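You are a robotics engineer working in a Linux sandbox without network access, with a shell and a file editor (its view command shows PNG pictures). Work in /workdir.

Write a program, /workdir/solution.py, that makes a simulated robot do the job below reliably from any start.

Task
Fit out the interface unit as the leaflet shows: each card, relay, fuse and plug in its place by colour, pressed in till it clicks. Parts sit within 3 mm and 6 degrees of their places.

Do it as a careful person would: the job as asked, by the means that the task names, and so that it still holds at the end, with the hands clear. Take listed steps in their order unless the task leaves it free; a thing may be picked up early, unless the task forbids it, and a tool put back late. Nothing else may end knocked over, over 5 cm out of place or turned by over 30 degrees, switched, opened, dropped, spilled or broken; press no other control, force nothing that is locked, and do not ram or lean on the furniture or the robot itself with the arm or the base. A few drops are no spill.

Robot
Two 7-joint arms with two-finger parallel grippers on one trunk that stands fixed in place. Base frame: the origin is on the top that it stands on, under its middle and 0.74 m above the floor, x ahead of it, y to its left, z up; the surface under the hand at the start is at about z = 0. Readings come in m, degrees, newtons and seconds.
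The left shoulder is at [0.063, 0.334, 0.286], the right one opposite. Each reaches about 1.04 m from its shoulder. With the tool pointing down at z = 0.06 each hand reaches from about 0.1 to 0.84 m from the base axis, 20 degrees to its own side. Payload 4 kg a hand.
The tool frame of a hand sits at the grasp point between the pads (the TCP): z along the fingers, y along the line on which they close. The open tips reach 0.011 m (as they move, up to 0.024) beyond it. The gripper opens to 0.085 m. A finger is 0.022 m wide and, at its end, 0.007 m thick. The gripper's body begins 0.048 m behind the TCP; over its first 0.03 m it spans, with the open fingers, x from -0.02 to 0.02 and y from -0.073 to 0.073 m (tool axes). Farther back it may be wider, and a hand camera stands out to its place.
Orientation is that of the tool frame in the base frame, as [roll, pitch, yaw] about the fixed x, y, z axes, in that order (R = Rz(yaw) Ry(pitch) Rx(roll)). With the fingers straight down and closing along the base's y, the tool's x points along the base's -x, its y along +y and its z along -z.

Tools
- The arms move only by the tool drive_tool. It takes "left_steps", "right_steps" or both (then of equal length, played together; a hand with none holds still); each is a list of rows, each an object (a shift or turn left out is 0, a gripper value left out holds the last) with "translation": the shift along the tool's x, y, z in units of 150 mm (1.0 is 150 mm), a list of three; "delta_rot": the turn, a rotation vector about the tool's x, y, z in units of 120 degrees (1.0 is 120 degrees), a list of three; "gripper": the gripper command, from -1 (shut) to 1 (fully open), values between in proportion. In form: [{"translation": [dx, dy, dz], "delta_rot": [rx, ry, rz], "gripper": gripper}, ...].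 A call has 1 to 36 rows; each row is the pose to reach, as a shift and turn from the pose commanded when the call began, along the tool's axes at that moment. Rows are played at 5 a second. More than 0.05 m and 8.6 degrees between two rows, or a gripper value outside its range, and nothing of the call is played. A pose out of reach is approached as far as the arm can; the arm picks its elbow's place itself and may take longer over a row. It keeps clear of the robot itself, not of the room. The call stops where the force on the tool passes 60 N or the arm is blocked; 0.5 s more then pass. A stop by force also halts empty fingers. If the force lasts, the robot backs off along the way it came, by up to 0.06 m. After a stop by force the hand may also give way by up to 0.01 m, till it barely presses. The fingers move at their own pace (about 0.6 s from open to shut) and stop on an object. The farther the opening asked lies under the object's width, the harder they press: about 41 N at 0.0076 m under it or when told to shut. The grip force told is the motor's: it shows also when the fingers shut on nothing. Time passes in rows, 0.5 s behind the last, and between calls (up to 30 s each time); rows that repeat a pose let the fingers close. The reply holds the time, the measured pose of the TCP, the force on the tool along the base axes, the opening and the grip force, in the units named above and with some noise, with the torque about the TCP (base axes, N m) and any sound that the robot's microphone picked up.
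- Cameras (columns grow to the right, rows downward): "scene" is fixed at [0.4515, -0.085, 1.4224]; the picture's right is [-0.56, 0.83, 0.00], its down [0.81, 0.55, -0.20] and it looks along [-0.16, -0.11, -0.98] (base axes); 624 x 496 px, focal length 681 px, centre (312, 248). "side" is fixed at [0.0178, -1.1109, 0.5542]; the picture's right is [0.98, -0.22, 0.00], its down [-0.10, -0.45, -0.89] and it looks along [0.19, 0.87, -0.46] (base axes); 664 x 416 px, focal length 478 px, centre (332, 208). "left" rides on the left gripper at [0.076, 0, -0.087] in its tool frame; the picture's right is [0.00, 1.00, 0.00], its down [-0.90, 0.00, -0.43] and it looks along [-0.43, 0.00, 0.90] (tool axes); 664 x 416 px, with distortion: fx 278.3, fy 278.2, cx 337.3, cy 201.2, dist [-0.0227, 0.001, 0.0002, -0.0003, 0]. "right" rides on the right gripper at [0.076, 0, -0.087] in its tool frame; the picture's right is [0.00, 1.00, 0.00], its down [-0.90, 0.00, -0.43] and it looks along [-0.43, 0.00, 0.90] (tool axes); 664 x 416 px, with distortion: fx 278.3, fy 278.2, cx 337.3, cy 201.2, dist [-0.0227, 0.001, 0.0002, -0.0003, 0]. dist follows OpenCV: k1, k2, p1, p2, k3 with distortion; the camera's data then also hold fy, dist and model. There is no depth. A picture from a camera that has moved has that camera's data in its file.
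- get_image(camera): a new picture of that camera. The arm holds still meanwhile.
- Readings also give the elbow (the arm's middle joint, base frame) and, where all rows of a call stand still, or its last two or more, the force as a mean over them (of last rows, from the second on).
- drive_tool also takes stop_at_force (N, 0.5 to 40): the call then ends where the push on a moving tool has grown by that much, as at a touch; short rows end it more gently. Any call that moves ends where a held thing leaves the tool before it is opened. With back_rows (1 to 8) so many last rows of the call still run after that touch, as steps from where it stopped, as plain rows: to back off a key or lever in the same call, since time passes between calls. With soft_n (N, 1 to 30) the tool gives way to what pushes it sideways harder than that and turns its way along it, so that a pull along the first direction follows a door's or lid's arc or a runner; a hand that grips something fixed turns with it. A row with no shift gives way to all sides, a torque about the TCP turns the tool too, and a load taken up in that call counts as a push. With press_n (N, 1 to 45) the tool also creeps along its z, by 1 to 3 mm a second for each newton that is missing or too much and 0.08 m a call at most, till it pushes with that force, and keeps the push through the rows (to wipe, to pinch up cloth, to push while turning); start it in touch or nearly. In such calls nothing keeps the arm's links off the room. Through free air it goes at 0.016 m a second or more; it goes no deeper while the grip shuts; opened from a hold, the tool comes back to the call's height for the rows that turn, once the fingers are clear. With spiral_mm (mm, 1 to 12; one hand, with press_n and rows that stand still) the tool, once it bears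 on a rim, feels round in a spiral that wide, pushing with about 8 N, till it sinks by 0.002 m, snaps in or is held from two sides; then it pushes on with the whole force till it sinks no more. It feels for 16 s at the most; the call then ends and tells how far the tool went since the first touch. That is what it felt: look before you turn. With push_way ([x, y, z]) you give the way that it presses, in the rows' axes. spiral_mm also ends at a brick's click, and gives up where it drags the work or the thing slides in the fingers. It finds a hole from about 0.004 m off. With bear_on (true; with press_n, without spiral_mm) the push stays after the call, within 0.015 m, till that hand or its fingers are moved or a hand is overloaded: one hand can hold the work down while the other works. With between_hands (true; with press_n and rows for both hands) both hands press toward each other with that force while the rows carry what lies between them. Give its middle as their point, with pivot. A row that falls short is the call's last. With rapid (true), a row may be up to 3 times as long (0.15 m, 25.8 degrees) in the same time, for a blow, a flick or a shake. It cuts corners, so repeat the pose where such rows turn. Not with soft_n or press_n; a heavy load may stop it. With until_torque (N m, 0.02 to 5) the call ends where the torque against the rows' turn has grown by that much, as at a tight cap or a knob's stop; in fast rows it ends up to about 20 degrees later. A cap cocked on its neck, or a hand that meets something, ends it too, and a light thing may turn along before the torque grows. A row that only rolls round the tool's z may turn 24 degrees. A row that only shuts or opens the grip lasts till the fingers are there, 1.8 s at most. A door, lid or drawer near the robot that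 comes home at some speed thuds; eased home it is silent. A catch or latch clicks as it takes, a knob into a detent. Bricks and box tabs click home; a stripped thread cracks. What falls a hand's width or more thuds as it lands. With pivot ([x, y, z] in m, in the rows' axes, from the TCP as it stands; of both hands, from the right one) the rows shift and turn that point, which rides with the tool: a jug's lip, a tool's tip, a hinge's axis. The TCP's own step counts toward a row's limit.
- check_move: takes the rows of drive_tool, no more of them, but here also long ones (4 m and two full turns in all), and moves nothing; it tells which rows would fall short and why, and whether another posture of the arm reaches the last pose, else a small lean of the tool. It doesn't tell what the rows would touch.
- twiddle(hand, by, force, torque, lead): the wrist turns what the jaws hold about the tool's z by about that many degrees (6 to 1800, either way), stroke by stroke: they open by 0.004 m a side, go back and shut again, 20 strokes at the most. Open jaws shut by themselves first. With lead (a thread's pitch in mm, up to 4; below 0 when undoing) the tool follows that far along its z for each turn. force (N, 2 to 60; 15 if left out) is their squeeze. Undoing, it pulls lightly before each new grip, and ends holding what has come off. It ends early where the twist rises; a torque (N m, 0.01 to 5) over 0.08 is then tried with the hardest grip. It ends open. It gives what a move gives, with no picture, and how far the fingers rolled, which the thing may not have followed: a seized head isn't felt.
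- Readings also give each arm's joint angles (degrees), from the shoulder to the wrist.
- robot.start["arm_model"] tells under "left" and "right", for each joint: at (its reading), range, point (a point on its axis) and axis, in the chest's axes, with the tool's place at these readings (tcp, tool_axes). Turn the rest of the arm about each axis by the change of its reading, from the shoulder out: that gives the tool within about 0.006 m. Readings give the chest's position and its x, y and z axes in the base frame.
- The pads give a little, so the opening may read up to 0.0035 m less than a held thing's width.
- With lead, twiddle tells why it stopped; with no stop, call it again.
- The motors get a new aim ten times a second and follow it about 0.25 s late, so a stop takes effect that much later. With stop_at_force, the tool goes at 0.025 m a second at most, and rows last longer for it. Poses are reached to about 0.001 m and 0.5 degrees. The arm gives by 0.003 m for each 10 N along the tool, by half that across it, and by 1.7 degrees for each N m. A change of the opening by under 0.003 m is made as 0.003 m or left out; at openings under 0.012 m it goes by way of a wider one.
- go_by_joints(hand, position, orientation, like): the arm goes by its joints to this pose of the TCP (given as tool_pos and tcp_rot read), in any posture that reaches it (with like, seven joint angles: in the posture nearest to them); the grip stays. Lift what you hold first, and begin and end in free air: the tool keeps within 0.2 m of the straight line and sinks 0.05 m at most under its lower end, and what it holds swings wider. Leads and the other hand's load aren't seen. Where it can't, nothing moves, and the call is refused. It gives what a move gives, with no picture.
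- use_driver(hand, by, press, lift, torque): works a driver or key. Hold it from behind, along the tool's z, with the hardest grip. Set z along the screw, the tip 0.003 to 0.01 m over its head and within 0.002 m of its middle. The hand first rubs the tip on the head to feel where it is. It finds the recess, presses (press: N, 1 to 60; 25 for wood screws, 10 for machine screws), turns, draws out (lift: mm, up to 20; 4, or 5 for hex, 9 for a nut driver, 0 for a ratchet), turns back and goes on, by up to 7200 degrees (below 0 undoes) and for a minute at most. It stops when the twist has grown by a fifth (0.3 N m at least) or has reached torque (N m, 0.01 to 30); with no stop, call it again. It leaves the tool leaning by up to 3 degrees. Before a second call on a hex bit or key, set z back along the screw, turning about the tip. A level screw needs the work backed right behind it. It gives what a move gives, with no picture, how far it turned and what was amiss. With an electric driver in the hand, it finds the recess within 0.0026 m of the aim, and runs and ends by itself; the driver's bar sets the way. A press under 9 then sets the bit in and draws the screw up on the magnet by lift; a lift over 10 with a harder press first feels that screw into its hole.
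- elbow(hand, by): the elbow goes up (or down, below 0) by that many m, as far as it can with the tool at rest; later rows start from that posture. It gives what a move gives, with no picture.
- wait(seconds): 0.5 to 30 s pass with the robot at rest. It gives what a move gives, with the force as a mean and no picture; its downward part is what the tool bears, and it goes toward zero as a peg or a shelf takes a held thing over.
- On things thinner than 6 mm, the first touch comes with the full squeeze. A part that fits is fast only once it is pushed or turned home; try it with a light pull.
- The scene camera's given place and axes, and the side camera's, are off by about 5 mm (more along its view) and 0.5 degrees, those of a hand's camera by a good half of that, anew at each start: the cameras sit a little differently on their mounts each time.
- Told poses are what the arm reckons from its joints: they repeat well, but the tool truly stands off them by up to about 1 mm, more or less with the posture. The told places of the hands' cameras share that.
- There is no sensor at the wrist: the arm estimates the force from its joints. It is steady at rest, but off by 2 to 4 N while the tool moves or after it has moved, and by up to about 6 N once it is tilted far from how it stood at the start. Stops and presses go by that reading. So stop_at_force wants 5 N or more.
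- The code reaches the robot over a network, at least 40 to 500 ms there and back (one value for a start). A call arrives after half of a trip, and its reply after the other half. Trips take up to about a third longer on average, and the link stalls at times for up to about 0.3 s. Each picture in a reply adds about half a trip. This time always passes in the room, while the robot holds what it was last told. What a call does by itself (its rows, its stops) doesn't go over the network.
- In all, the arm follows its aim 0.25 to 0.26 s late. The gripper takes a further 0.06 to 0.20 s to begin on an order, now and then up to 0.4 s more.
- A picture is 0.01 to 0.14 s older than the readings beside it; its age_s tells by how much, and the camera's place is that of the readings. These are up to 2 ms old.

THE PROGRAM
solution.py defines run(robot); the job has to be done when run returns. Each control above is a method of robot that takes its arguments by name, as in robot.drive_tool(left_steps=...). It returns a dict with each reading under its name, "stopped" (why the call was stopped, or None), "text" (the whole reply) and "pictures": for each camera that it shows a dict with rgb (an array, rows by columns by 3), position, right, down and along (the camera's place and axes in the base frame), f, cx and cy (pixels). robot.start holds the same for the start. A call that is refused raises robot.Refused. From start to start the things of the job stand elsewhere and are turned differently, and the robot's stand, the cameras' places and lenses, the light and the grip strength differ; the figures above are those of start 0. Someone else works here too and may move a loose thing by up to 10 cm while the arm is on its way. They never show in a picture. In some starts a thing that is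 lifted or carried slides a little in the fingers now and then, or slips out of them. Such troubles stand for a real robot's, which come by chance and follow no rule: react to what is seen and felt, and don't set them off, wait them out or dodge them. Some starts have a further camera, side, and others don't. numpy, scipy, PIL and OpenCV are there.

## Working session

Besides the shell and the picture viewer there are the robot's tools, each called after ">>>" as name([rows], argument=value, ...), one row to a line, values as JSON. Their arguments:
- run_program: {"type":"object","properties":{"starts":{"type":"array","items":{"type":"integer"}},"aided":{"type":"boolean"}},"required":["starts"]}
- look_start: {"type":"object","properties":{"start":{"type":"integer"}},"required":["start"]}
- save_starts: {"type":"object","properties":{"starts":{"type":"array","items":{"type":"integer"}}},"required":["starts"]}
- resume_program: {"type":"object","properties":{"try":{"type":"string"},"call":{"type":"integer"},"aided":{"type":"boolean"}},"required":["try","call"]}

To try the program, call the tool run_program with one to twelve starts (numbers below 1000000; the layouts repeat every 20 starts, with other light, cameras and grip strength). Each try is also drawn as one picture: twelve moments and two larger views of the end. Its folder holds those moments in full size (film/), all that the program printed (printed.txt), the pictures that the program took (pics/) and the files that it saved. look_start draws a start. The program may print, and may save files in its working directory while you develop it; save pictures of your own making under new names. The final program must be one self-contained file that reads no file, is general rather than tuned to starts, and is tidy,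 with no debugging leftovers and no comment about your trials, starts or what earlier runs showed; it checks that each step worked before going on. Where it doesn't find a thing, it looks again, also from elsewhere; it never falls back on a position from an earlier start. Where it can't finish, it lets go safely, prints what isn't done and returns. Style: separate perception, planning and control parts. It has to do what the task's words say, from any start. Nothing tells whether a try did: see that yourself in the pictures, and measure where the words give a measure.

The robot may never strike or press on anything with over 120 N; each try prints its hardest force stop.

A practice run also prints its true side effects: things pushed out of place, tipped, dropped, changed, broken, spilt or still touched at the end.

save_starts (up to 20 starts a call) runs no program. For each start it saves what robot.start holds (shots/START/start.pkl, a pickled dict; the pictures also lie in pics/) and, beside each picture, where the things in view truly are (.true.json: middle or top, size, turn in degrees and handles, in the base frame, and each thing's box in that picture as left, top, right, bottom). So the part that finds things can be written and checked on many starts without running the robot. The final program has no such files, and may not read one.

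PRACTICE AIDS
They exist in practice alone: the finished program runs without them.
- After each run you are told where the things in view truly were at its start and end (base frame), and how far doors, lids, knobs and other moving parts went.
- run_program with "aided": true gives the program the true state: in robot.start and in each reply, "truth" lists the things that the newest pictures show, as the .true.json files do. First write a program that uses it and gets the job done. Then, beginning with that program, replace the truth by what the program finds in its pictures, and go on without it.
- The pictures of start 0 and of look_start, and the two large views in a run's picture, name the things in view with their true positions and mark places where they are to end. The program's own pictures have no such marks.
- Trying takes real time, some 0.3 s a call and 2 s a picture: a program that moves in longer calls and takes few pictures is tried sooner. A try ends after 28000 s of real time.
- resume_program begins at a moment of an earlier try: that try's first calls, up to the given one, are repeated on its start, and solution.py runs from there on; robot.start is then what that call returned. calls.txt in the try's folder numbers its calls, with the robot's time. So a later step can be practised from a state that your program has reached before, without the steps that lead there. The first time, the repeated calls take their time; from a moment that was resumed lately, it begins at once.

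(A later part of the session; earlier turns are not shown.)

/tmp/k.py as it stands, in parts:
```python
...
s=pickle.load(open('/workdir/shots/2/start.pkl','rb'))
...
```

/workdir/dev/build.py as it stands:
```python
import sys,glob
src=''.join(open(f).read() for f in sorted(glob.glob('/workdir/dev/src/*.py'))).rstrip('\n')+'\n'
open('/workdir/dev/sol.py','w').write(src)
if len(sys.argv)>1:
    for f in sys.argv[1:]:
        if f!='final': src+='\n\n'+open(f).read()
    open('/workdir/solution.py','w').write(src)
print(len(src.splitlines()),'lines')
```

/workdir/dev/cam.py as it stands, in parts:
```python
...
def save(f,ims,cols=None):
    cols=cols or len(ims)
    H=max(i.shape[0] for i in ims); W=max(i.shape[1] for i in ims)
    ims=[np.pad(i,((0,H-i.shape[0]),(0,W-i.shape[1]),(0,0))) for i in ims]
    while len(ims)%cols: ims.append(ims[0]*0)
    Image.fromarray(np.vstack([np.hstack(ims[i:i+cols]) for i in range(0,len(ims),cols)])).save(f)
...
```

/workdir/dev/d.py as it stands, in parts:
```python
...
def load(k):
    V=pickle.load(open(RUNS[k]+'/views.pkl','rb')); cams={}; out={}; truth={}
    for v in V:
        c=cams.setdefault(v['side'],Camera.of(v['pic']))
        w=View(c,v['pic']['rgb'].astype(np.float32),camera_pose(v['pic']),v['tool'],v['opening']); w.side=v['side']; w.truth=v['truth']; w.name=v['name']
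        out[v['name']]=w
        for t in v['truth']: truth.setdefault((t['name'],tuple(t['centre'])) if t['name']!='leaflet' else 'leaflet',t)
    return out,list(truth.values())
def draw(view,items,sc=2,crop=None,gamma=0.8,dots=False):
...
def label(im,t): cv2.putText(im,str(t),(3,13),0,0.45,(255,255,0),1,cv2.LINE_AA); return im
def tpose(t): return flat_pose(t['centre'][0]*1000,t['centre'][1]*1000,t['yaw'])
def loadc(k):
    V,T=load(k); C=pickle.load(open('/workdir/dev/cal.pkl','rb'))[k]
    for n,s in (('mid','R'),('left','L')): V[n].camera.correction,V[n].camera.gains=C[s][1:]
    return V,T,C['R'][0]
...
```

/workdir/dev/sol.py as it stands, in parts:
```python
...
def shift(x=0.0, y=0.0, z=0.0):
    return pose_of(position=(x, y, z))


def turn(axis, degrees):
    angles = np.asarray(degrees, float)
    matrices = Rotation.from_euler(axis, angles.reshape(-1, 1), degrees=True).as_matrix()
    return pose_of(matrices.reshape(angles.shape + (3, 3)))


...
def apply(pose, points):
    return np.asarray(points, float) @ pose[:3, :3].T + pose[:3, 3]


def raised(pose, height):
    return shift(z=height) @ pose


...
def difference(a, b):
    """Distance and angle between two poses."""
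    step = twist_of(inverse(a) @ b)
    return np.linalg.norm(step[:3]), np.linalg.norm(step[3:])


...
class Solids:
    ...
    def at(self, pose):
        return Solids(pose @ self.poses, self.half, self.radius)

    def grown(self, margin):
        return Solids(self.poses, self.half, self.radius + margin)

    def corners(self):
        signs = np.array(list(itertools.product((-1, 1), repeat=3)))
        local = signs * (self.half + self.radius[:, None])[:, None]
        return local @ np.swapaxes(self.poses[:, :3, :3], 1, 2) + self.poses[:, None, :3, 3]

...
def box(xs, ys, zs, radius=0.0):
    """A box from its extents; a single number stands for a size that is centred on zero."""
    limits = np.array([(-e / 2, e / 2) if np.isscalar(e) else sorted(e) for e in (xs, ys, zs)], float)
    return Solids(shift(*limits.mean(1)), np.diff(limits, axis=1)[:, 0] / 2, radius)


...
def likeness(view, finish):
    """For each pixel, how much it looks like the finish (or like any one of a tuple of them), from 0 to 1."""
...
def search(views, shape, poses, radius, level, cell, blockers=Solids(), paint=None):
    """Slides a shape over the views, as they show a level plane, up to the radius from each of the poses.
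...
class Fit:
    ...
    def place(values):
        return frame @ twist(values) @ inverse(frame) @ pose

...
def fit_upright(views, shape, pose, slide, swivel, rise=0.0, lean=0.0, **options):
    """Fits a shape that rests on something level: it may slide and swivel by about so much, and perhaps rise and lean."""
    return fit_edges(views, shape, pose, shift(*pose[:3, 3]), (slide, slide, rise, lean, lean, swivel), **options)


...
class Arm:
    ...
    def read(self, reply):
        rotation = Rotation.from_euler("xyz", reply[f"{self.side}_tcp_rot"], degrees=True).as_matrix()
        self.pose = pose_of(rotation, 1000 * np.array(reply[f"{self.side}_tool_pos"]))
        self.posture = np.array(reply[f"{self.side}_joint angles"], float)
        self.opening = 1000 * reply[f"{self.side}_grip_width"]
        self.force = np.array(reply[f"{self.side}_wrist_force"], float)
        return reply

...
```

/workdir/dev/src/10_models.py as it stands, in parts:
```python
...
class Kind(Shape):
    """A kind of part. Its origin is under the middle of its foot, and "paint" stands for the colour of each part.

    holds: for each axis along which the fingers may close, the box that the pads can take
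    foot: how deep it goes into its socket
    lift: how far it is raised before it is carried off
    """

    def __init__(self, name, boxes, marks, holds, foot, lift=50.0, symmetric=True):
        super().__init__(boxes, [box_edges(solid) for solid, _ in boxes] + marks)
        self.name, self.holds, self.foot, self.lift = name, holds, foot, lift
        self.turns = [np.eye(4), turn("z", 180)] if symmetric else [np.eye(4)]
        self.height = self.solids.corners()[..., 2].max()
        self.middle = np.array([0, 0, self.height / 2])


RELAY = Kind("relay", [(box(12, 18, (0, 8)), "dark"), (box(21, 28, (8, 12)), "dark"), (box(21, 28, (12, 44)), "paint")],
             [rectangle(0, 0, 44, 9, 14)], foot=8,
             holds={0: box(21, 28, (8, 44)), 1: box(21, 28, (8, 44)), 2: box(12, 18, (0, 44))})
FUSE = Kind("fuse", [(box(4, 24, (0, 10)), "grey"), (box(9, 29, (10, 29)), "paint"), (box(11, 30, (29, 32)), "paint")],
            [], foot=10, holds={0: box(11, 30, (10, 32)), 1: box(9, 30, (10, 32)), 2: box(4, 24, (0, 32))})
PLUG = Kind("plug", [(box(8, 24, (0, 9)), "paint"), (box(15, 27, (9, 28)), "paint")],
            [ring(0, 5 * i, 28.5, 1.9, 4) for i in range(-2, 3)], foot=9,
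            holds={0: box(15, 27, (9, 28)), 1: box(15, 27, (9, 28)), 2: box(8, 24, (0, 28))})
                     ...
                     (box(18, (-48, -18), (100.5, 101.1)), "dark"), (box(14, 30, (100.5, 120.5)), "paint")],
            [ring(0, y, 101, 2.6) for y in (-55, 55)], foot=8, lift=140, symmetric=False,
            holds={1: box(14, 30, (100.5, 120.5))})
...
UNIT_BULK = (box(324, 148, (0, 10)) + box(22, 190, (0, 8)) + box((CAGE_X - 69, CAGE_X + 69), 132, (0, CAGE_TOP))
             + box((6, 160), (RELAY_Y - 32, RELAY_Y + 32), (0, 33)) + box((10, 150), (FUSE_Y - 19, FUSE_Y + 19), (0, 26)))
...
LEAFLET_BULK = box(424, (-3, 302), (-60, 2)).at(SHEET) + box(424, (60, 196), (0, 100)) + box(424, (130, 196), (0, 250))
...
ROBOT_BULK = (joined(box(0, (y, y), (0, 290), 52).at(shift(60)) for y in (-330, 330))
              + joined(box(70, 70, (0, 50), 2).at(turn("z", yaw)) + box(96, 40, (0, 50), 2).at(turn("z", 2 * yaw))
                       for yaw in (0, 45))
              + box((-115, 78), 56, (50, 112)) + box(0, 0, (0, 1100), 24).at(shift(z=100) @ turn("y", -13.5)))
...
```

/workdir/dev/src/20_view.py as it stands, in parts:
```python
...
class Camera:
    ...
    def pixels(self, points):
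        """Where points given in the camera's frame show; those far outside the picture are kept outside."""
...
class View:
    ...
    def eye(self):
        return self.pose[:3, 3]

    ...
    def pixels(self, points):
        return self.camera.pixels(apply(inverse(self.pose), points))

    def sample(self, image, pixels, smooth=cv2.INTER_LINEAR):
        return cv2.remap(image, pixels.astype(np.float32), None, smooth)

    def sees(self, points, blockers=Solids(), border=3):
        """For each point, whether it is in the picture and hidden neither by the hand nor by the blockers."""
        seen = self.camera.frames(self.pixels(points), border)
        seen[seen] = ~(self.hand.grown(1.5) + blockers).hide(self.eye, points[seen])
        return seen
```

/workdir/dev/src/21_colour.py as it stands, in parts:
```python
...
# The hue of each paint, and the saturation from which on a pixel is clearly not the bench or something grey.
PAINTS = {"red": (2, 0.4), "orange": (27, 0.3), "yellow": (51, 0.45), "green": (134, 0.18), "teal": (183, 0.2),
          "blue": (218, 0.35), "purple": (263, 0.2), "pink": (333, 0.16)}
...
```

```bash
cd /workdir && cat dev/exp3.py | head -80; python3 - <<'EOF'
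import pickle
d=pickle.load(open('/workdir/runs/006_start2/c1.pkl','rb')); print(type(d), d.keys() if hasattr(d,'keys') else len(d))
d=pickle.load(open('/workdir/runs/007_start2/c0c.pkl','rb')); print(type(d), d.keys() if hasattr(d,'keys') else len(d))
EOF
```

```text
def go(a, p, R, like=None):
    kw = {} if like is None else {'like': like}
    try:
        r = a.robot.go_by_joints(hand=a.hand, position=list(map(float, p)), orientation=list(Rot.from_matrix(R).as_euler('xyz', degrees=True)), **kw)
    except a.robot.Refused as e:
        print('refused', e); return None
    a.take(r); print(a.hand, 'go', np.round(p, 3), np.round((a.p - p) * 1000, 1), a.q, r['stopped'], r['clock']); return r
def run(robot):
    L, R = Arm(robot, 'left'), Arm(robot, 'right')
    def snap(a, b, n):
        a.pic(n); d = pickle.load(open(n + '.pkl', 'rb')); d['other'] = (b.p, b.R, b.w); pickle.dump(d, open(n + '.pkl', 'wb'))
    # touch the table to find the tips
    for w in (0.085, 0.03, 0.011, 0.0):
        R.move([0.42, -0.45, 0.2], DOWN) if w == 0.085 else None
        R.grip(w); R.move([0.42, -0.45, 0.03], DOWN, hold=3)
        R.move([0.42, -0.45, 0.0], DOWN, step=0.001, stop_at_force=5); print('touch', w, R.p, R.f)
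        R.move([0.42, -0.45, 0.04], DOWN)
    R.grip(0.085); R.move([0.42, -0.3, 0.3], DOWN)
    # the left hand lifts a card; the right one looks at it
    T = Rz(-6 + 180) @ DOWN
    go(L, np.array([0.258, 0.354, 0.3]), T)
    L.move([0.258, 0.354, 0.2], T, hold=2); L.pic('c0')
    L.grip(0.04); L.move([0.258, 0.354, 0.131], T, step=0.02, hold=2, stop_at_force=10); L.pic('c1'); L.grip(0.0); L.pic('c2')
    L.move([0.258, 0.354, 0.3], T, step=0.02); L.pic('c3')
    L.move([0.33, 0.15, 0.36], Rz(180) @ DOWN)
    V = Rz(90) @ Ry(-64.5) @ DOWN
    go(R, np.array([0.33, 0.15, 0.30]) - V @ (CAM_A * 0.22 + CAM_P), V)
    for i, a in enumerate((0, 45, 90, 180)):
        go(L, np.array([0.33, 0.15, 0.36]), Rz(180 + a) @ DOWN); snap(R, L, f'cv{i}')
    R.move([0.33, -0.2, 0.3], V)
    go(L, np.array([0.258, 0.354, 0.3]), T)
    L.move([0.258, 0.354, 0.131], T, step=0.02, hold=2, stop_at_force=10); L.grip(0.04); L.move([0.258, 0.354, 0.3], T); L.grip(0.085)
    go(L, np.array([0.33, 0.3, 0.33]), Rz(-90) @ Ry(-64.5) @ DOWN)
    # the right hand lifts a relay and a plug; the left one looks
    V = Rz(-90) @ Ry(-64.5) @ DOWN
    for name, p in (('r', [0.332, -0.299, 0.058]), ('p', [0.268, -0.207, 0.047])):
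        T = Rz(90) @ DOWN
        go(R, np.array([p[0], p[1], 0.25]), T); R.grip(0.05)
        R.move(np.array(p) + [0, 0, 0.04], T, hold=2); R.pic(name + '0'); R.move(p, T, step=0.02, hold=2); R.grip(0); R.pic(name + '1')
        R.move([p[0], p[1], 0.25], T); R.pic(name + '2')
        R.move([0.33, -0.05, 0.3], T)
        L.move(np.array([0.33, -0.05, 0.27]) - V @ (CAM_A * 0.19 + CAM_P), V)
        for i, a in enumerate((0, -45, -90, -180)):
            go(R, np.array([0.33, -0.05, 0.3]), Rz(90 + a) @ DOWN); snap(L, R, f'{name}v{i}')
        L.move([0.33, 0.3, 0.33], V)
        go(R, np.array([p[0], p[1], 0.25]), T); R.move(np.array(p) + [0, 0, 0.02], T); R.move(p, T, step=0.005, stop_at_force=8); R.grip(0.05); R.move([p[0], p[1], 0.25], T)
<class 'dict'> dict_keys(['pic', 'p', 'R', 'truth', 'w'])
<class 'dict'> dict_keys(['pic', 'p', 'R', 'truth', 'w'])
```

```bash
cd /workdir && cat > dev/t2.py <<'EOF'
from d import *
ims=[]
for f in ('006_start2/c1','006_start2/c2','007_start2/c0c','007_start2/c1c','006_start2/r1','006_start2/p1','007_start2/l2','007_start2/l3','007_start2/r1'):
    d=pickle.load(open('/workdir/runs/%s.pkl'%f,'rb'))
    p=d['pic'] if 'pic' in d else d
    im=cv2.resize(np.ascontiguousarray(p['rgb'][90:350,200:470]),None,fx=2.4,fy=2.4,interpolation=cv2.INTER_CUBIC)
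    ims.append(label(im,f))
save('/workdir/view/a.png',ims,3)
EOF
python3 dev/t2.py
```

```text
(no output)
```

View /workdir/view/a.png

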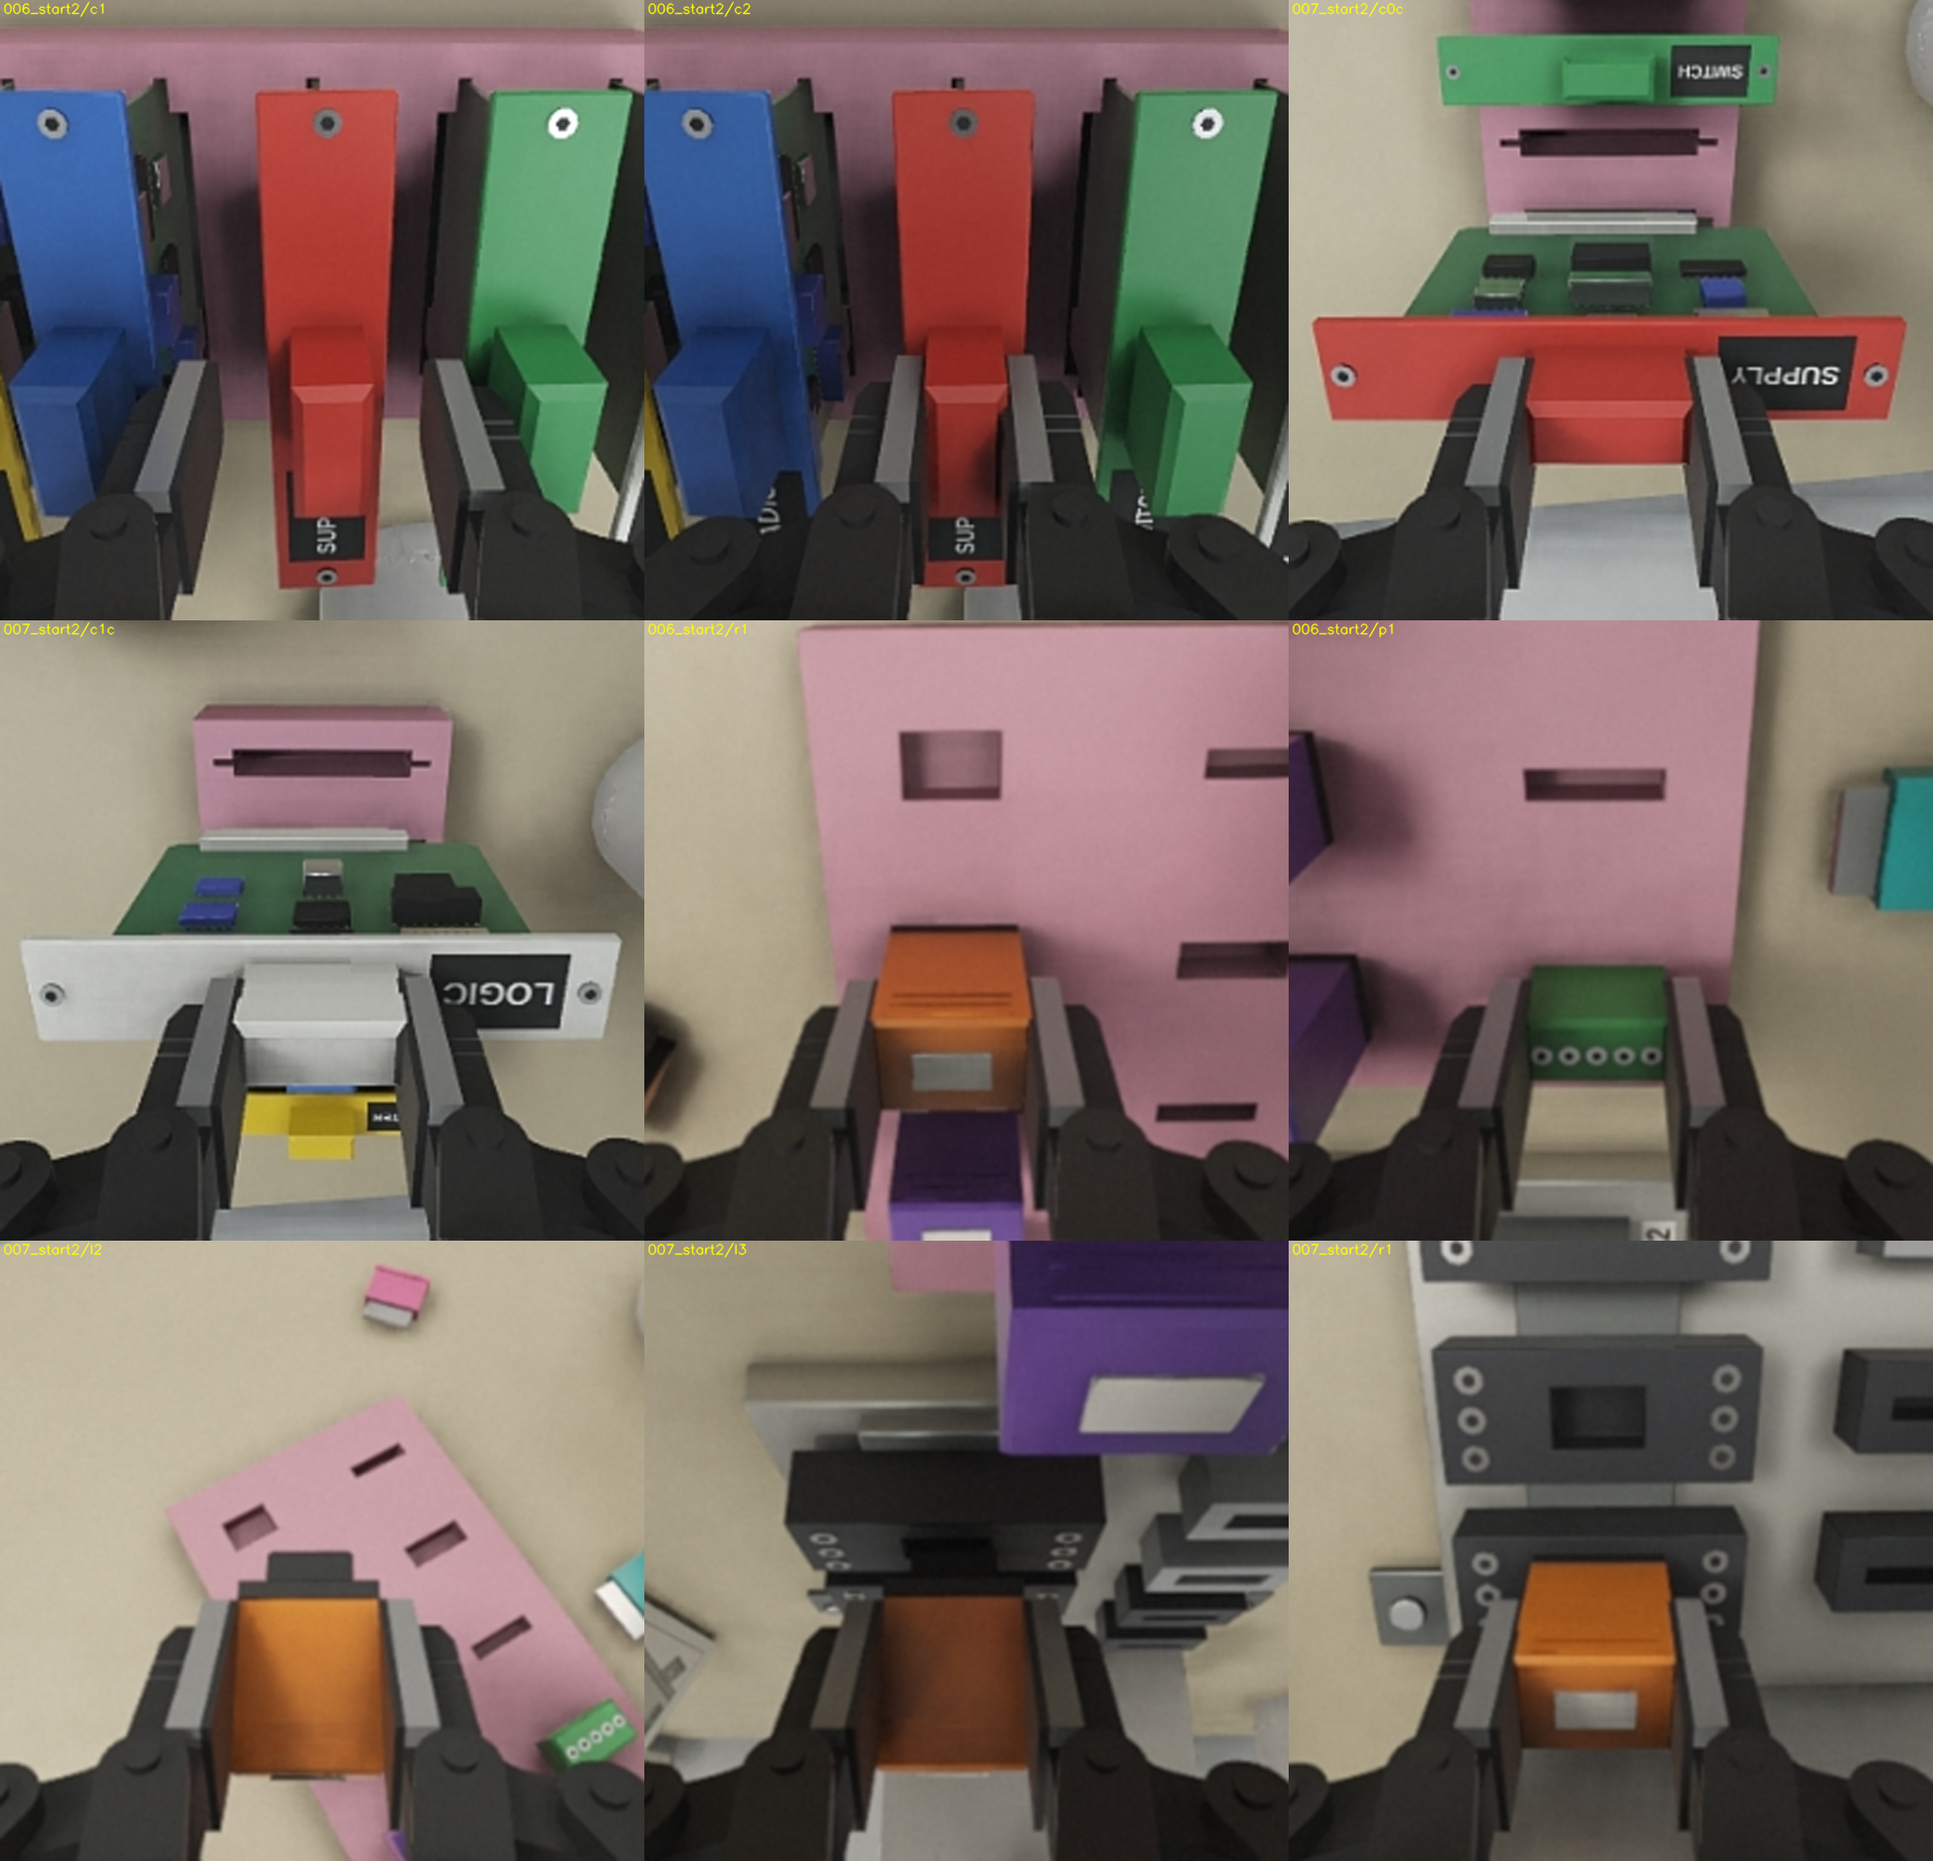

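```bash
cd /workdir && python3 - <<'EOF'
s=open('dev/src/10_models.py').read()
s=s.replace('''    lift: how far it is raised before it is carried off
    """

    def __init__(self, name, boxes, marks, holds, foot, lift=50.0, symmetric=True):''','''    lift: how far it is raised before it is carried off
    lie: how far it is tipped when it lies on a wide side
    """

    def __init__(self, name, boxes, marks, holds, foot, lift=50.0, lie=90.0, symmetric=True):''')
s=s.replace('''        self.middle = np.array([0, 0, self.height / 2])
''','''        self.middle = np.array([0, 0, self.height / 2])
        tips = [turn("y", lie)] + ([turn("x", 90), np.eye(4), turn("x", 180)] if symmetric else [turn("y", -lie)])
        self.rests = [self.resting(tip @ shift(*-self.middle)) for tip in tips]

    def resting(self, pose, level=0.0):
        """The pose raised or lowered so that the part just touches a level surface."""
        return raised(pose, level - self.solids.at(pose).corners()[..., 2].min())
''')
s=s.replace('''            [], foot=10, holds={0: box(11''','''            [], foot=10, lie=87, holds={0: box(11''')
s=s.replace('foot=8, lift=140, symmetric=False','foot=8, lift=140, lie=85.5, symmetric=False')
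open('dev/src/10_models.py','w').write(s)
EOF
cat >> dev/src/23_find.py <<'EOF'
def spot_paint(views, colour, area, blockers, cell=3.0):
    """Places on the bench, clearest first, where the views show a patch of the colour."""
    spots = np.stack(np.meshgrid(np.arange(*area[0], cell), np.arange(*area[1], cell), [12.0]), axis=-1)[:, :, 0]
    cover = np.zeros(spots.shape[:2], np.float32)
    for view in views:
        seen = view.sees(spots.reshape(-1, 3), blockers).reshape(cover.shape)
        cover = np.maximum(cover, cv2.blur(view.sample(likeness(view, colour), view.pixels(spots)) * seen, (7, 7)))
    places = []
    while cover.max() > 0.2 and len(places) < 6:
        row, column = np.unravel_index(cover.argmax(), cover.shape)
        places.append((cover.max(), spots[row, column].copy()))
        cover[np.linalg.norm(spots - spots[row, column], axis=-1) < 32] = 0
    return places


def identify_loose(views, kind, colour, place, blockers):
    """Fits a part that rests on the bench near the place in any of its ways. Returns the fits, best first."""
    poses = np.concatenate([shift(*place[:2]) @ turn("z", np.arange(0, 360, 10)) @ rest for rest in kind.rests])
    cell = kind.height / 40
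    matches, tried = search(views, kind, poses, 22 * cell, 12, cell, blockers, colour), []
    for score, pose in matches:
        if score > 0.6 * matches[0][0] and len(tried) < 8 and not any(
                difference(pose @ flip, other)[1] < 25 for _, other in tried for flip in kind.turns):
            tried.append((score, pose))
    fits = [(score, fit_upright(views, kind, pose, 2, 5, blockers=blockers)) for score, pose in tried]
    return fits
EOF
cat > dev/t.py <<'EOF'
from d import *
ims=[]; KN={'relay':RELAY,'fuse':FUSE,'plug':PLUG}
W=pickle.load(open('/workdir/dev/world.pkl','rb')) if len(sys.argv)>1 else {}
res=[]
for k in range(20):
    V,T,U=loadc(k)
    R=[V[n] for n in ('mid','right','near')]
    g=lambda n:tpose([t for t in T if t['name']==n][0])
    B=ROBOT_BULK+UNIT_BULK.at(U)+LEAFLET_BULK.at(g('leaflet')@shift(0,-96.5))+box(200,120,(0,127)).at(g('red plug-in card'))+box(190,120,(0,16)).at(g('relay holder')).grown(3)
    loose=[t for t in T if t['tilt']>45]
    for t in T:
        if t['tilt']<45 and t['name'].split()[-1] in KN: B+=KN[t['name'].split()[-1]].solids.at(shift(z=7)@tpose(t)).grown(2)
    o='%2d '%k
    for col in ('orange','purple','pink','teal','green'):
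        P=spot_paint(R,col,((-60,690),(U[1,3]-590,U[1,3]+590)),B.grown(3))
        for sc,p in P:
            d=min([np.linalg.norm(np.array(t['centre'][:2])*1000-p[:2]) for t in loose if t['name'].startswith(col)]+[999])
            o+=' %s %.2f%s'%(col[:3],sc,'(%d)'%d if d<20 else '(FALSE %d %d)'%tuple(p[:2]))
        for t in loose:
            if t['name'].startswith(col) and min([np.linalg.norm(np.array(t['centre'][:2])*1000-p[:2]) for _,p in P]+[99])>20: o+=' MISSED '+t['name']
    print(o)
    for t in loose:
        c=np.array(t['centre'])*1000; kind=KN[t['name'].split()[-1]]
        vs=sorted([v for n,v in V.items() if v.side=='right' and n not in('mid','right','near') and v.sees(c+np.array([(a,b,0) for a in(-20,20) for b in (-20,20)]),B).all()],key=lambda v:np.linalg.norm(v.eye-c))[:2]
        if not vs: print('   no view',t['name']); continue
        F=identify_loose(vs,kind,t['name'].split()[0],c+[5,-5,0],B)
        out=[]
        for sc,f in F:
            z=f.pose[:3,2]; a=(np.degrees(np.arctan2(z[1],z[0]))-t['yaw'])%360
            out.append('%4d/%.2f/%s%3d'%(sc,f.support,'WNS'[np.abs(f.pose[2,:3]).argmax()],a))
        res.append((k,t,[v.name for v in vs],F))
        print('    %-7s%d'%(kind.name,len(vs)),(apply(F[0][1].pose,kind.middle)-c)[:2].round(1),*out)
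pickle.dump([(k,t,n,[(s,f.pose,f.support) for s,f in F]) for k,t,n,F in res],open('/workdir/dev/loose.pkl','wb'))
EOF
python3 dev/t.py
```

```text
 0  ora 1.00(7) ora 0.32(FALSE 411 -638) ora 0.32(FALSE 258 27) ora 0.27(FALSE 231 -131) ora 0.25(FALSE 285 3) ora 0.25(FALSE 687 -647) pin 0.96(4) gre 1.00(5) gre 1.00(2)
    relay  2 [-1.3 -1.8] 1207/0.73/W  0  864/0.28/N 10  858/0.36/W270  834/0.18/W 33  827/0.20/W332  770/0.18/S283  767/0.20/N280  751/0.18/W304
    fuse   2 [-0.9 -0.7]  607/0.49/W176  398/0.25/W204
    plug   2 [ 0.1 -1.6]  563/0.63/W180  528/0.39/W359  510/0.28/W 89  509/0.41/W269  425/0.22/W204  419/0.21/W295  417/0.17/W 28  410/0.16/W116
    plug   2 [-0.6 -1.9]  624/0.66/W180  580/0.39/W  0  578/0.29/W 83  569/0.37/W271  475/0.18/W107  465/0.16/W244  459/0.15/W334  457/0.18/W154
 1  ora 1.00(FALSE 456 -464) ora 1.00(17) ora 0.73(19) ora 0.51(FALSE 405 -335) ora 0.29(FALSE 441 -335) ora 0.28(FALSE 687 -452) pin 1.00(6) gre 0.98(1)
    relay  2 [-0.2 -0.9] 1087/0.69/W  0  683/0.18/W 26  662/0.22/N350
    relay  2 [-0.4 -0.7] 1393/0.57/W  0 1142/0.33/N  0  897/0.23/W 19  846/0.20/N333
    fuse   2 [-1.8  0.8]  675/0.62/W179  408/0.22/W203
    plug   2 [-1.1 -0.3]  629/0.61/W179  584/0.29/W359  580/0.27/W 90  576/0.26/W279  506/0.21/W254  481/0.18/W119  475/0.19/W 29  473/0.16/W328
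 2  ora 1.00(4) ora 0.59(FALSE 420 -232) ora 0.29(FALSE 327 322) ora 0.28(FALSE 459 -244) ora 0.27(FALSE 339 421) ora 0.26(FALSE 312 247) pin 0.99(4) tea 1.00(3) gre 1.00(1)
    relay  2 [ 0.8 -0.6] 1017/0.60/W  0  658/0.31/N  0  641/0.11/W 25  618/0.45/W179
    fuse   1 [-0.3 -1. ]  681/0.63/W180
    fuse   2 [-1.   0.8]  712/0.56/W180
    plug   2 [-0.4  0.8]  644/0.56/W180  609/0.30/W  0  591/0.23/W277  588/0.29/W 90  500/0.12/W252  474/0.13/W 61  467/0.09/W 29  466/0.09/W331
 3  ora 1.00(11) ora 0.52(FALSE 282 519) ora 0.26(FALSE 279 486) ora 0.22(FALSE 357 -197) ora 0.21(FALSE -60 51) pur 1.00(6) pin 0.98(8) tea 0.96(6) gre 1.00(2) gre 0.98(1)
    relay  2 [-0.6  0.5]  977/0.61/W  0  837/0.48/W179  720/0.22/S149  630/0.21/S149  624/0.16/W148  615/0.24/N348  615/0.16/N151  610/0.18/S149
   no view orange relay
    fuse   2 [-0.3  1.6]  659/0.58/W180  397/0.15/W207
    fuse   2 [0.2 0.8]  718/0.54/W179
    plug   1 [ 0.1 -0.4]  541/0.26/N186  537/0.22/S177  533/0.22/W 87  522/0.19/S182  522/0.55/W178  511/0.27/W356  496/0.29/W268  487/0.23/N356
    plug   2 [-0.   1.1]  484/0.53/W179  473/0.36/W273  460/0.30/W 94  455/0.28/W356  437/0.19/N153  429/0.18/N310  424/0.17/S143  399/0.17/W 23
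 4  ora 1.00(10) ora 1.00(3) ora 0.86(FALSE 228 -268) ora 0.34(FALSE 384 -67) ora 0.25(FALSE 420 -67) ora 0.20(FALSE 174 472) pur 1.00(4) pur 0.23(FALSE 423 31) pin 0.98(4) pin 0.38(FALSE 270 466) pin 0.36(FALSE 240 448) gre 1.00(1)
    relay  2 [ 0.4 -1.5] 1237/0.56/W  0  962/0.29/N359  831/0.22/S288  803/0.18/W 25  751/0.40/W180
    relay  2 [ 0.2 -1.7] 1378/0.49/W  0 1027/0.17/N  5 1026/0.24/W328  913/0.19/N333  907/0.22/W 22  851/0.19/W293
    relay  1 [-0.2 -0.3] 1114/0.78/W359  770/0.37/N  0  669/0.16/S260
   no view pink fuse
    plug   1 [-0.3  0.9]  718/0.77/W179  715/0.34/W352  713/0.25/W 72  700/0.28/W279  678/0.19/W101  674/0.26/W250  649/0.25/W 18  647/0.22/S250
 5  ora 1.00(13) ora 1.00(13) ora 0.45(FALSE 408 -184) ora 0.23(FALSE 369 -196) ora 0.22(FALSE 423 310) pur 1.00(11) pur 0.24(FALSE 402 -94)
    relay  2 [-1.5 -0.4] 1238/0.63/W359  912/0.19/N355  829/0.20/W 23
    relay  2 [-1.6  0.1] 1098/0.66/W359  688/0.17/N349
    relay  1 [-0.6 -0.6] 1019/0.74/W  0  713/0.27/N358  680/0.19/W 22  661/0.55/W180  661/0.42/S 75
 6  ora 1.00(13) ora 0.69(11) ora 0.53(FALSE 342 -249) ora 0.39(FALSE 645 -303) ora 0.38(FALSE 651 -336) ora 0.31(FALSE 657 -273) pur 1.00(6)
    relay  2 [1.2 0.6] 1422/0.58/W  0
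    relay  2 [1.4 0.5] 1170/0.71/W359  851/0.31/N359  762/0.26/S 58
    relay  2 [0.1 1.5] 1462/0.55/W  0 1197/0.29/N359  905/0.17/W338
 7  ora 0.94(9) pur 1.00(17) pur 0.58(15) pin 0.99(8)
    relay  2 [-1.2 -0.5] 1071/0.75/W  0  795/0.20/N351  761/0.35/S 85  660/0.17/W339
    relay  2 [-0.9  0.6] 1132/0.63/W  0
    fuse   1 [1.  1.4]  635/0.60/W177  543/0.27/W136  480/0.29/W204  413/0.23/W107
 8  ora 1.00(11) ora 0.24(FALSE 306 -2) pin 0.97(6) tea 1.00(4) gre 0.99(2)
    relay  2 [-0.7 -1.7] 1324/0.52/W359  882/0.19/N348
    fuse   2 [-0.9  0.1]  701/0.67/W179  454/0.22/W201
   no view teal fuse
    plug   2 [-1.2 -1.3]  606/0.67/W180  564/0.34/W 84  563/0.35/W272  557/0.43/W  1  465/0.14/W246  458/0.16/W336  450/0.18/W111  449/0.20/W159
 9  ora 1.00(10) ora 1.00(2) ora 0.56(FALSE 381 -312) ora 0.53(FALSE 420 -237) ora 0.42(FALSE 252 434) ora 0.40(FALSE 261 401) pur 1.00(10) pin 0.98(3) gre 1.00(3)
    relay  2 [-0.5  1.1] 1116/0.69/W  0  730/0.18/S234  690/0.23/N 14  688/0.18/W335
    relay  2 [-0.2  0.1] 1051/0.74/W359  810/0.23/N354  654/0.19/W328  636/0.34/W269
    relay  2 [0.5 1.1] 1225/0.77/W  0  963/0.41/N  0  756/0.20/W 32  749/0.19/W334
    fuse   2 [0.7 0.1]  687/0.67/W180
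    plug   2 [-0.1  1.1]  550/0.52/W179  541/0.44/W  1  523/0.35/W 83  520/0.29/W279  477/0.25/W109  463/0.27/W257  448/0.22/W 32  440/0.24/W335
10  ora 1.00(15) ora 1.00(12) ora 0.77(FALSE 435 -247) ora 0.61(FALSE 456 -136) ora 0.56(FALSE 159 427) ora 0.49(FALSE 171 397) pin 0.99(3) tea 0.97(4) gre 1.00(2)
    relay  2 [-0.8  0.4] 1083/0.60/W359  714/0.12/W334  666/0.13/S273
    relay  1 [-0.5  0.3] 1084/0.82/W359  700/0.45/N  0  666/0.12/W 26
    fuse   2 [-1.6 -0.2]  710/0.66/W179
    fuse   2 [-0.9 -0.6]  317/0.48/W179
    plug   2 [ 0.1 -1. ]  635/0.61/W179  632/0.33/W359  611/0.25/W 83  595/0.34/W271  531/0.20/N 71  531/0.29/N271  522/0.23/S 87  510/0.18/S 42
11  ora 1.00(9) ora 0.75(FALSE 330 -330) ora 0.41(FALSE 213 410) ora 0.35(FALSE 210 377) ora 0.33(FALSE 183 434) ora 0.29(FALSE 297 -327) pur 1.00(7) pur 1.00(11) pur 0.25(FALSE 420 -108) pin 0.99(8) tea 0.97(6) gre 1.00(3)
    relay  2 [-0.4  0.7] 1067/0.73/W  0  771/0.21/N  4  746/0.29/W 89  719/0.14/W 25  669/0.33/S 98
    relay  2 [0.2 1.2] 1085/0.69/W  0  885/0.21/N  8  676/0.34/S155
    relay  2 [0.5 2.3] 1406/0.57/W  0 1082/0.18/N  4
    fuse   2 [-0.3  0.5]  468/0.67/W179
    fuse   2 [0.4 0.2]  664/0.68/W180
    plug   2 [-0.5  0.1]  531/0.51/W179  503/0.33/W 94  490/0.27/W268  475/0.31/W  5  445/0.20/W 73  438/0.16/W337  428/0.17/W296  421/0.17/W202
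12  ora 1.00(7) ora 1.00(11) ora 0.81(FALSE 333 -267) ora 0.54(FALSE 387 -234) ora 0.54(FALSE 687 -390) ora 0.44(FALSE 687 -423) pur 1.00(3) pin 0.97(3)
    relay  2 [ 0.1 -0.7]  829/0.66/W359  653/0.29/N357
    relay  2 [-0.1 -0.4] 1176/0.73/W359 1012/0.40/N358  747/0.14/W 25
    relay  2 [-0.5 -0.3] 1020/0.60/W359  731/0.20/S146  710/0.14/W327  690/0.16/W 24  668/0.18/N  8
    fuse   1 [ 0.6 -1.3]  672/0.74/W179
13  ora 1.00(7) ora 0.82(FALSE 261 -251) ora 0.56(FALSE 174 498) ora 0.41(FALSE 186 468) ora 0.33(FALSE -60 54) ora 0.31(FALSE 228 -254) pin 0.96(8) pin 0.20(FALSE 270 453) gre 0.99(0)
    relay  1 [0.8 0.2] 1145/0.83/W359  784/0.53/N  0  692/0.58/W179
    fuse   2 [ 1.1 -0. ]  720/0.69/W179
    plug   1 [ 0.2 -0.5]  643/0.72/W179  622/0.39/W358  591/0.31/W 84  591/0.47/W272  498/0.24/W104  473/0.20/W329  469/0.24/W297  466/0.23/W 24
14  ora 1.00(7) ora 0.27(FALSE 687 -336) ora 0.24(FALSE 249 413) ora 0.23(FALSE 405 425) ora 0.21(FALSE 432 -102) ora 0.20(FALSE 687 -369) pur 1.00(13) pur 0.26(19) pin 1.00(1) gre 1.00(3) gre 0.99(0)
    relay  2 [1.3 0.8] 1001/0.85/W359  681/0.54/N359  637/0.19/W336  607/0.67/W179
    relay  2 [1.2 0.7]  924/0.72/W359  740/0.21/N  3  616/0.22/W 76  570/0.16/W 30
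    fuse   1 [ 1.2 -0.1]  722/0.81/W180
    plug   2 [1.  0.6]  587/0.57/W180  571/0.36/W276  564/0.40/W359  562/0.29/W 84  510/0.25/W251  502/0.21/W 60  488/0.23/W327  482/0.23/W202
    plug   2 [1.3 0.7]  599/0.67/W178  559/0.36/W 87  554/0.49/W359  550/0.35/W275  465/0.20/W251  454/0.20/W 23  454/0.21/W115  454/0.29/S117
15  ora 1.00(6) ora 0.85(FALSE 426 -400) ora 0.22(FALSE 687 -439) ora 0.22(FALSE 351 250) ora 0.22(FALSE 375 289) ora 0.21(FALSE 687 -475) pin 1.00(5) gre 1.00(2)
    relay  1 [0.5 0.8] 1131/0.83/W  0  718/0.47/N  0
    fuse   2 [1.1 0.9]  700/0.70/W180
    plug   1 [ 0.5 -0.2]  667/0.69/W179  624/0.43/W359  611/0.33/W 83  602/0.30/W276  482/0.13/W247  477/0.11/W 25  468/0.15/W205  468/0.13/W114
16  ora 1.00(2) ora 0.50(FALSE 405 -460) ora 0.35(15) pur 1.00(15) pur 0.42(17) pin 0.45(10) pin 0.22(FALSE 171 -13) tea 0.99(5)
    relay  2 [-1.  -0.7] 1183/0.69/W  0  755/0.17/S290  738/0.22/N349
    relay  2 [-0.7 -0.8] 1090/0.69/W359  775/0.20/N352  662/0.17/W334
    relay  2 [-1.1 -0.8] 1181/0.81/W  0  907/0.38/N359  755/0.17/W338  728/0.50/W180
    fuse   2 [-1.  -1.1]  744/0.65/W178  449/0.24/W198
    fuse   2 [-0.5 -0.9]  748/0.57/W180
17  ora 1.00(12) ora 0.32(FALSE 381 -291) ora 0.26(FALSE 411 -276) ora 0.24(FALSE 300 317) ora 0.23(FALSE 285 287) ora 0.21(FALSE 273 257) pin 1.00(3) tea 1.00(3) gre 1.00(4)
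    relay  2 [0.3 1.1] 1337/0.61/W359  808/0.21/W 20
    fuse   2 [0.7 1.2]  664/0.68/W179
    fuse   2 [0.1 0.2]  432/0.56/W179  414/0.23/W359  279/0.17/S257
    plug   2 [-1.3 -1.1]  652/0.32/W277  648/0.63/W179  622/0.29/W 83  580/0.35/W357  534/0.17/W111  528/0.20/W246  517/0.17/W 20  505/0.22/W158
18  ora 1.00(8) ora 1.00(14) ora 0.52(FALSE 135 387) ora 0.47(19) ora 0.45(FALSE 138 423) ora 0.43(FALSE 135 354) pur 1.00(5) pin 1.00(3) gre 1.00(2)
    relay  2 [-0.7  1.3] 1109/0.65/W359  744/0.21/N  6  691/0.16/W 23  688/0.24/S 87  677/0.48/W179
    relay  2 [-0.1  1. ] 1226/0.62/W359  840/0.20/N349
    relay  2 [0.4 0.9] 1139/0.72/W359  762/0.30/N359
    fuse   2 [-0.3  1.7]  556/0.59/W180
    plug   2 [0.2 0.9]  597/0.77/W179  564/0.48/W359  561/0.35/W 89  556/0.38/W269  472/0.21/W 56  462/0.23/W327  462/0.17/W241  451/0.24/W 22
19  ora 1.00(2) ora 1.00(13) ora 0.47(FALSE 147 494) ora 0.47(FALSE 378 -156) ora 0.46(FALSE 165 467) ora 0.33(FALSE 687 -258) pur 1.00(2) pin 1.00(4) tea 0.98(4) gre 1.00(0) gre 0.99(1)
    relay  2 [-1.  -0.5] 1088/0.71/W  0  856/0.32/W 89  803/0.15/W 32  774/0.22/S 75  760/0.18/N  6  698/0.18/W334  669/0.11/N 73
   no view purple relay
    relay  2 [-1.4 -0.2] 1088/0.56/W  0  687/0.20/N  7  686/0.17/W 25
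    fuse   2 [-0.9 -0.2]  725/0.53/W180
    fuse   2 [-1.2  0.1]  732/0.50/W181
    plug   2 [-1.2 -0.7]  558/0.52/W180  544/0.39/W 87  530/0.32/W269  513/0.24/W  6  463/0.21/W342  450/0.22/W 60  440/0.19/W240  436/0.18/W300
    plug   2 [-1.2 -0.2]  567/0.65/W180  547/0.44/W270  546/0.42/W  0  532/0.25/W 82  470/0.25/W108  450/0.23/W300  445/0.19/W 31  441/0.20/W327
```

```bash
cd /workdir && sed -i 's/"orange": (27, 0.3)/"orange": (27, 0.45)/' dev/src/21_colour.py && cat > dev/t2.py <<'EOF'
from d import *
KN={'relay':RELAY,'fuse':FUSE,'plug':PLUG}
res=pickle.load(open('/workdir/dev/loose.pkl','rb'))
ims={n:[] for n in KN}
for k in (15,14,9,2):
    V,T,U=loadc(k)
    for kk,t,names,F in res:
        if kk!=k: continue
        n=t['name'].split()[-1]; pose=max(F,key=lambda f:f[0]*f[2])[1]
        for v in names:
            f=fit_upright([V[v]],KN[n],pose,2,3)
            ims[n].append(draw(V[v],[(KN[n],f.pose,(0,0,255))],5,390))
save('/workdir/view/a.png',ims['relay'][:5]+ims['fuse'][:10]+ims['plug'][:5],5)
EOF
python3 dev/t2.py
```

```text
(no output)
```

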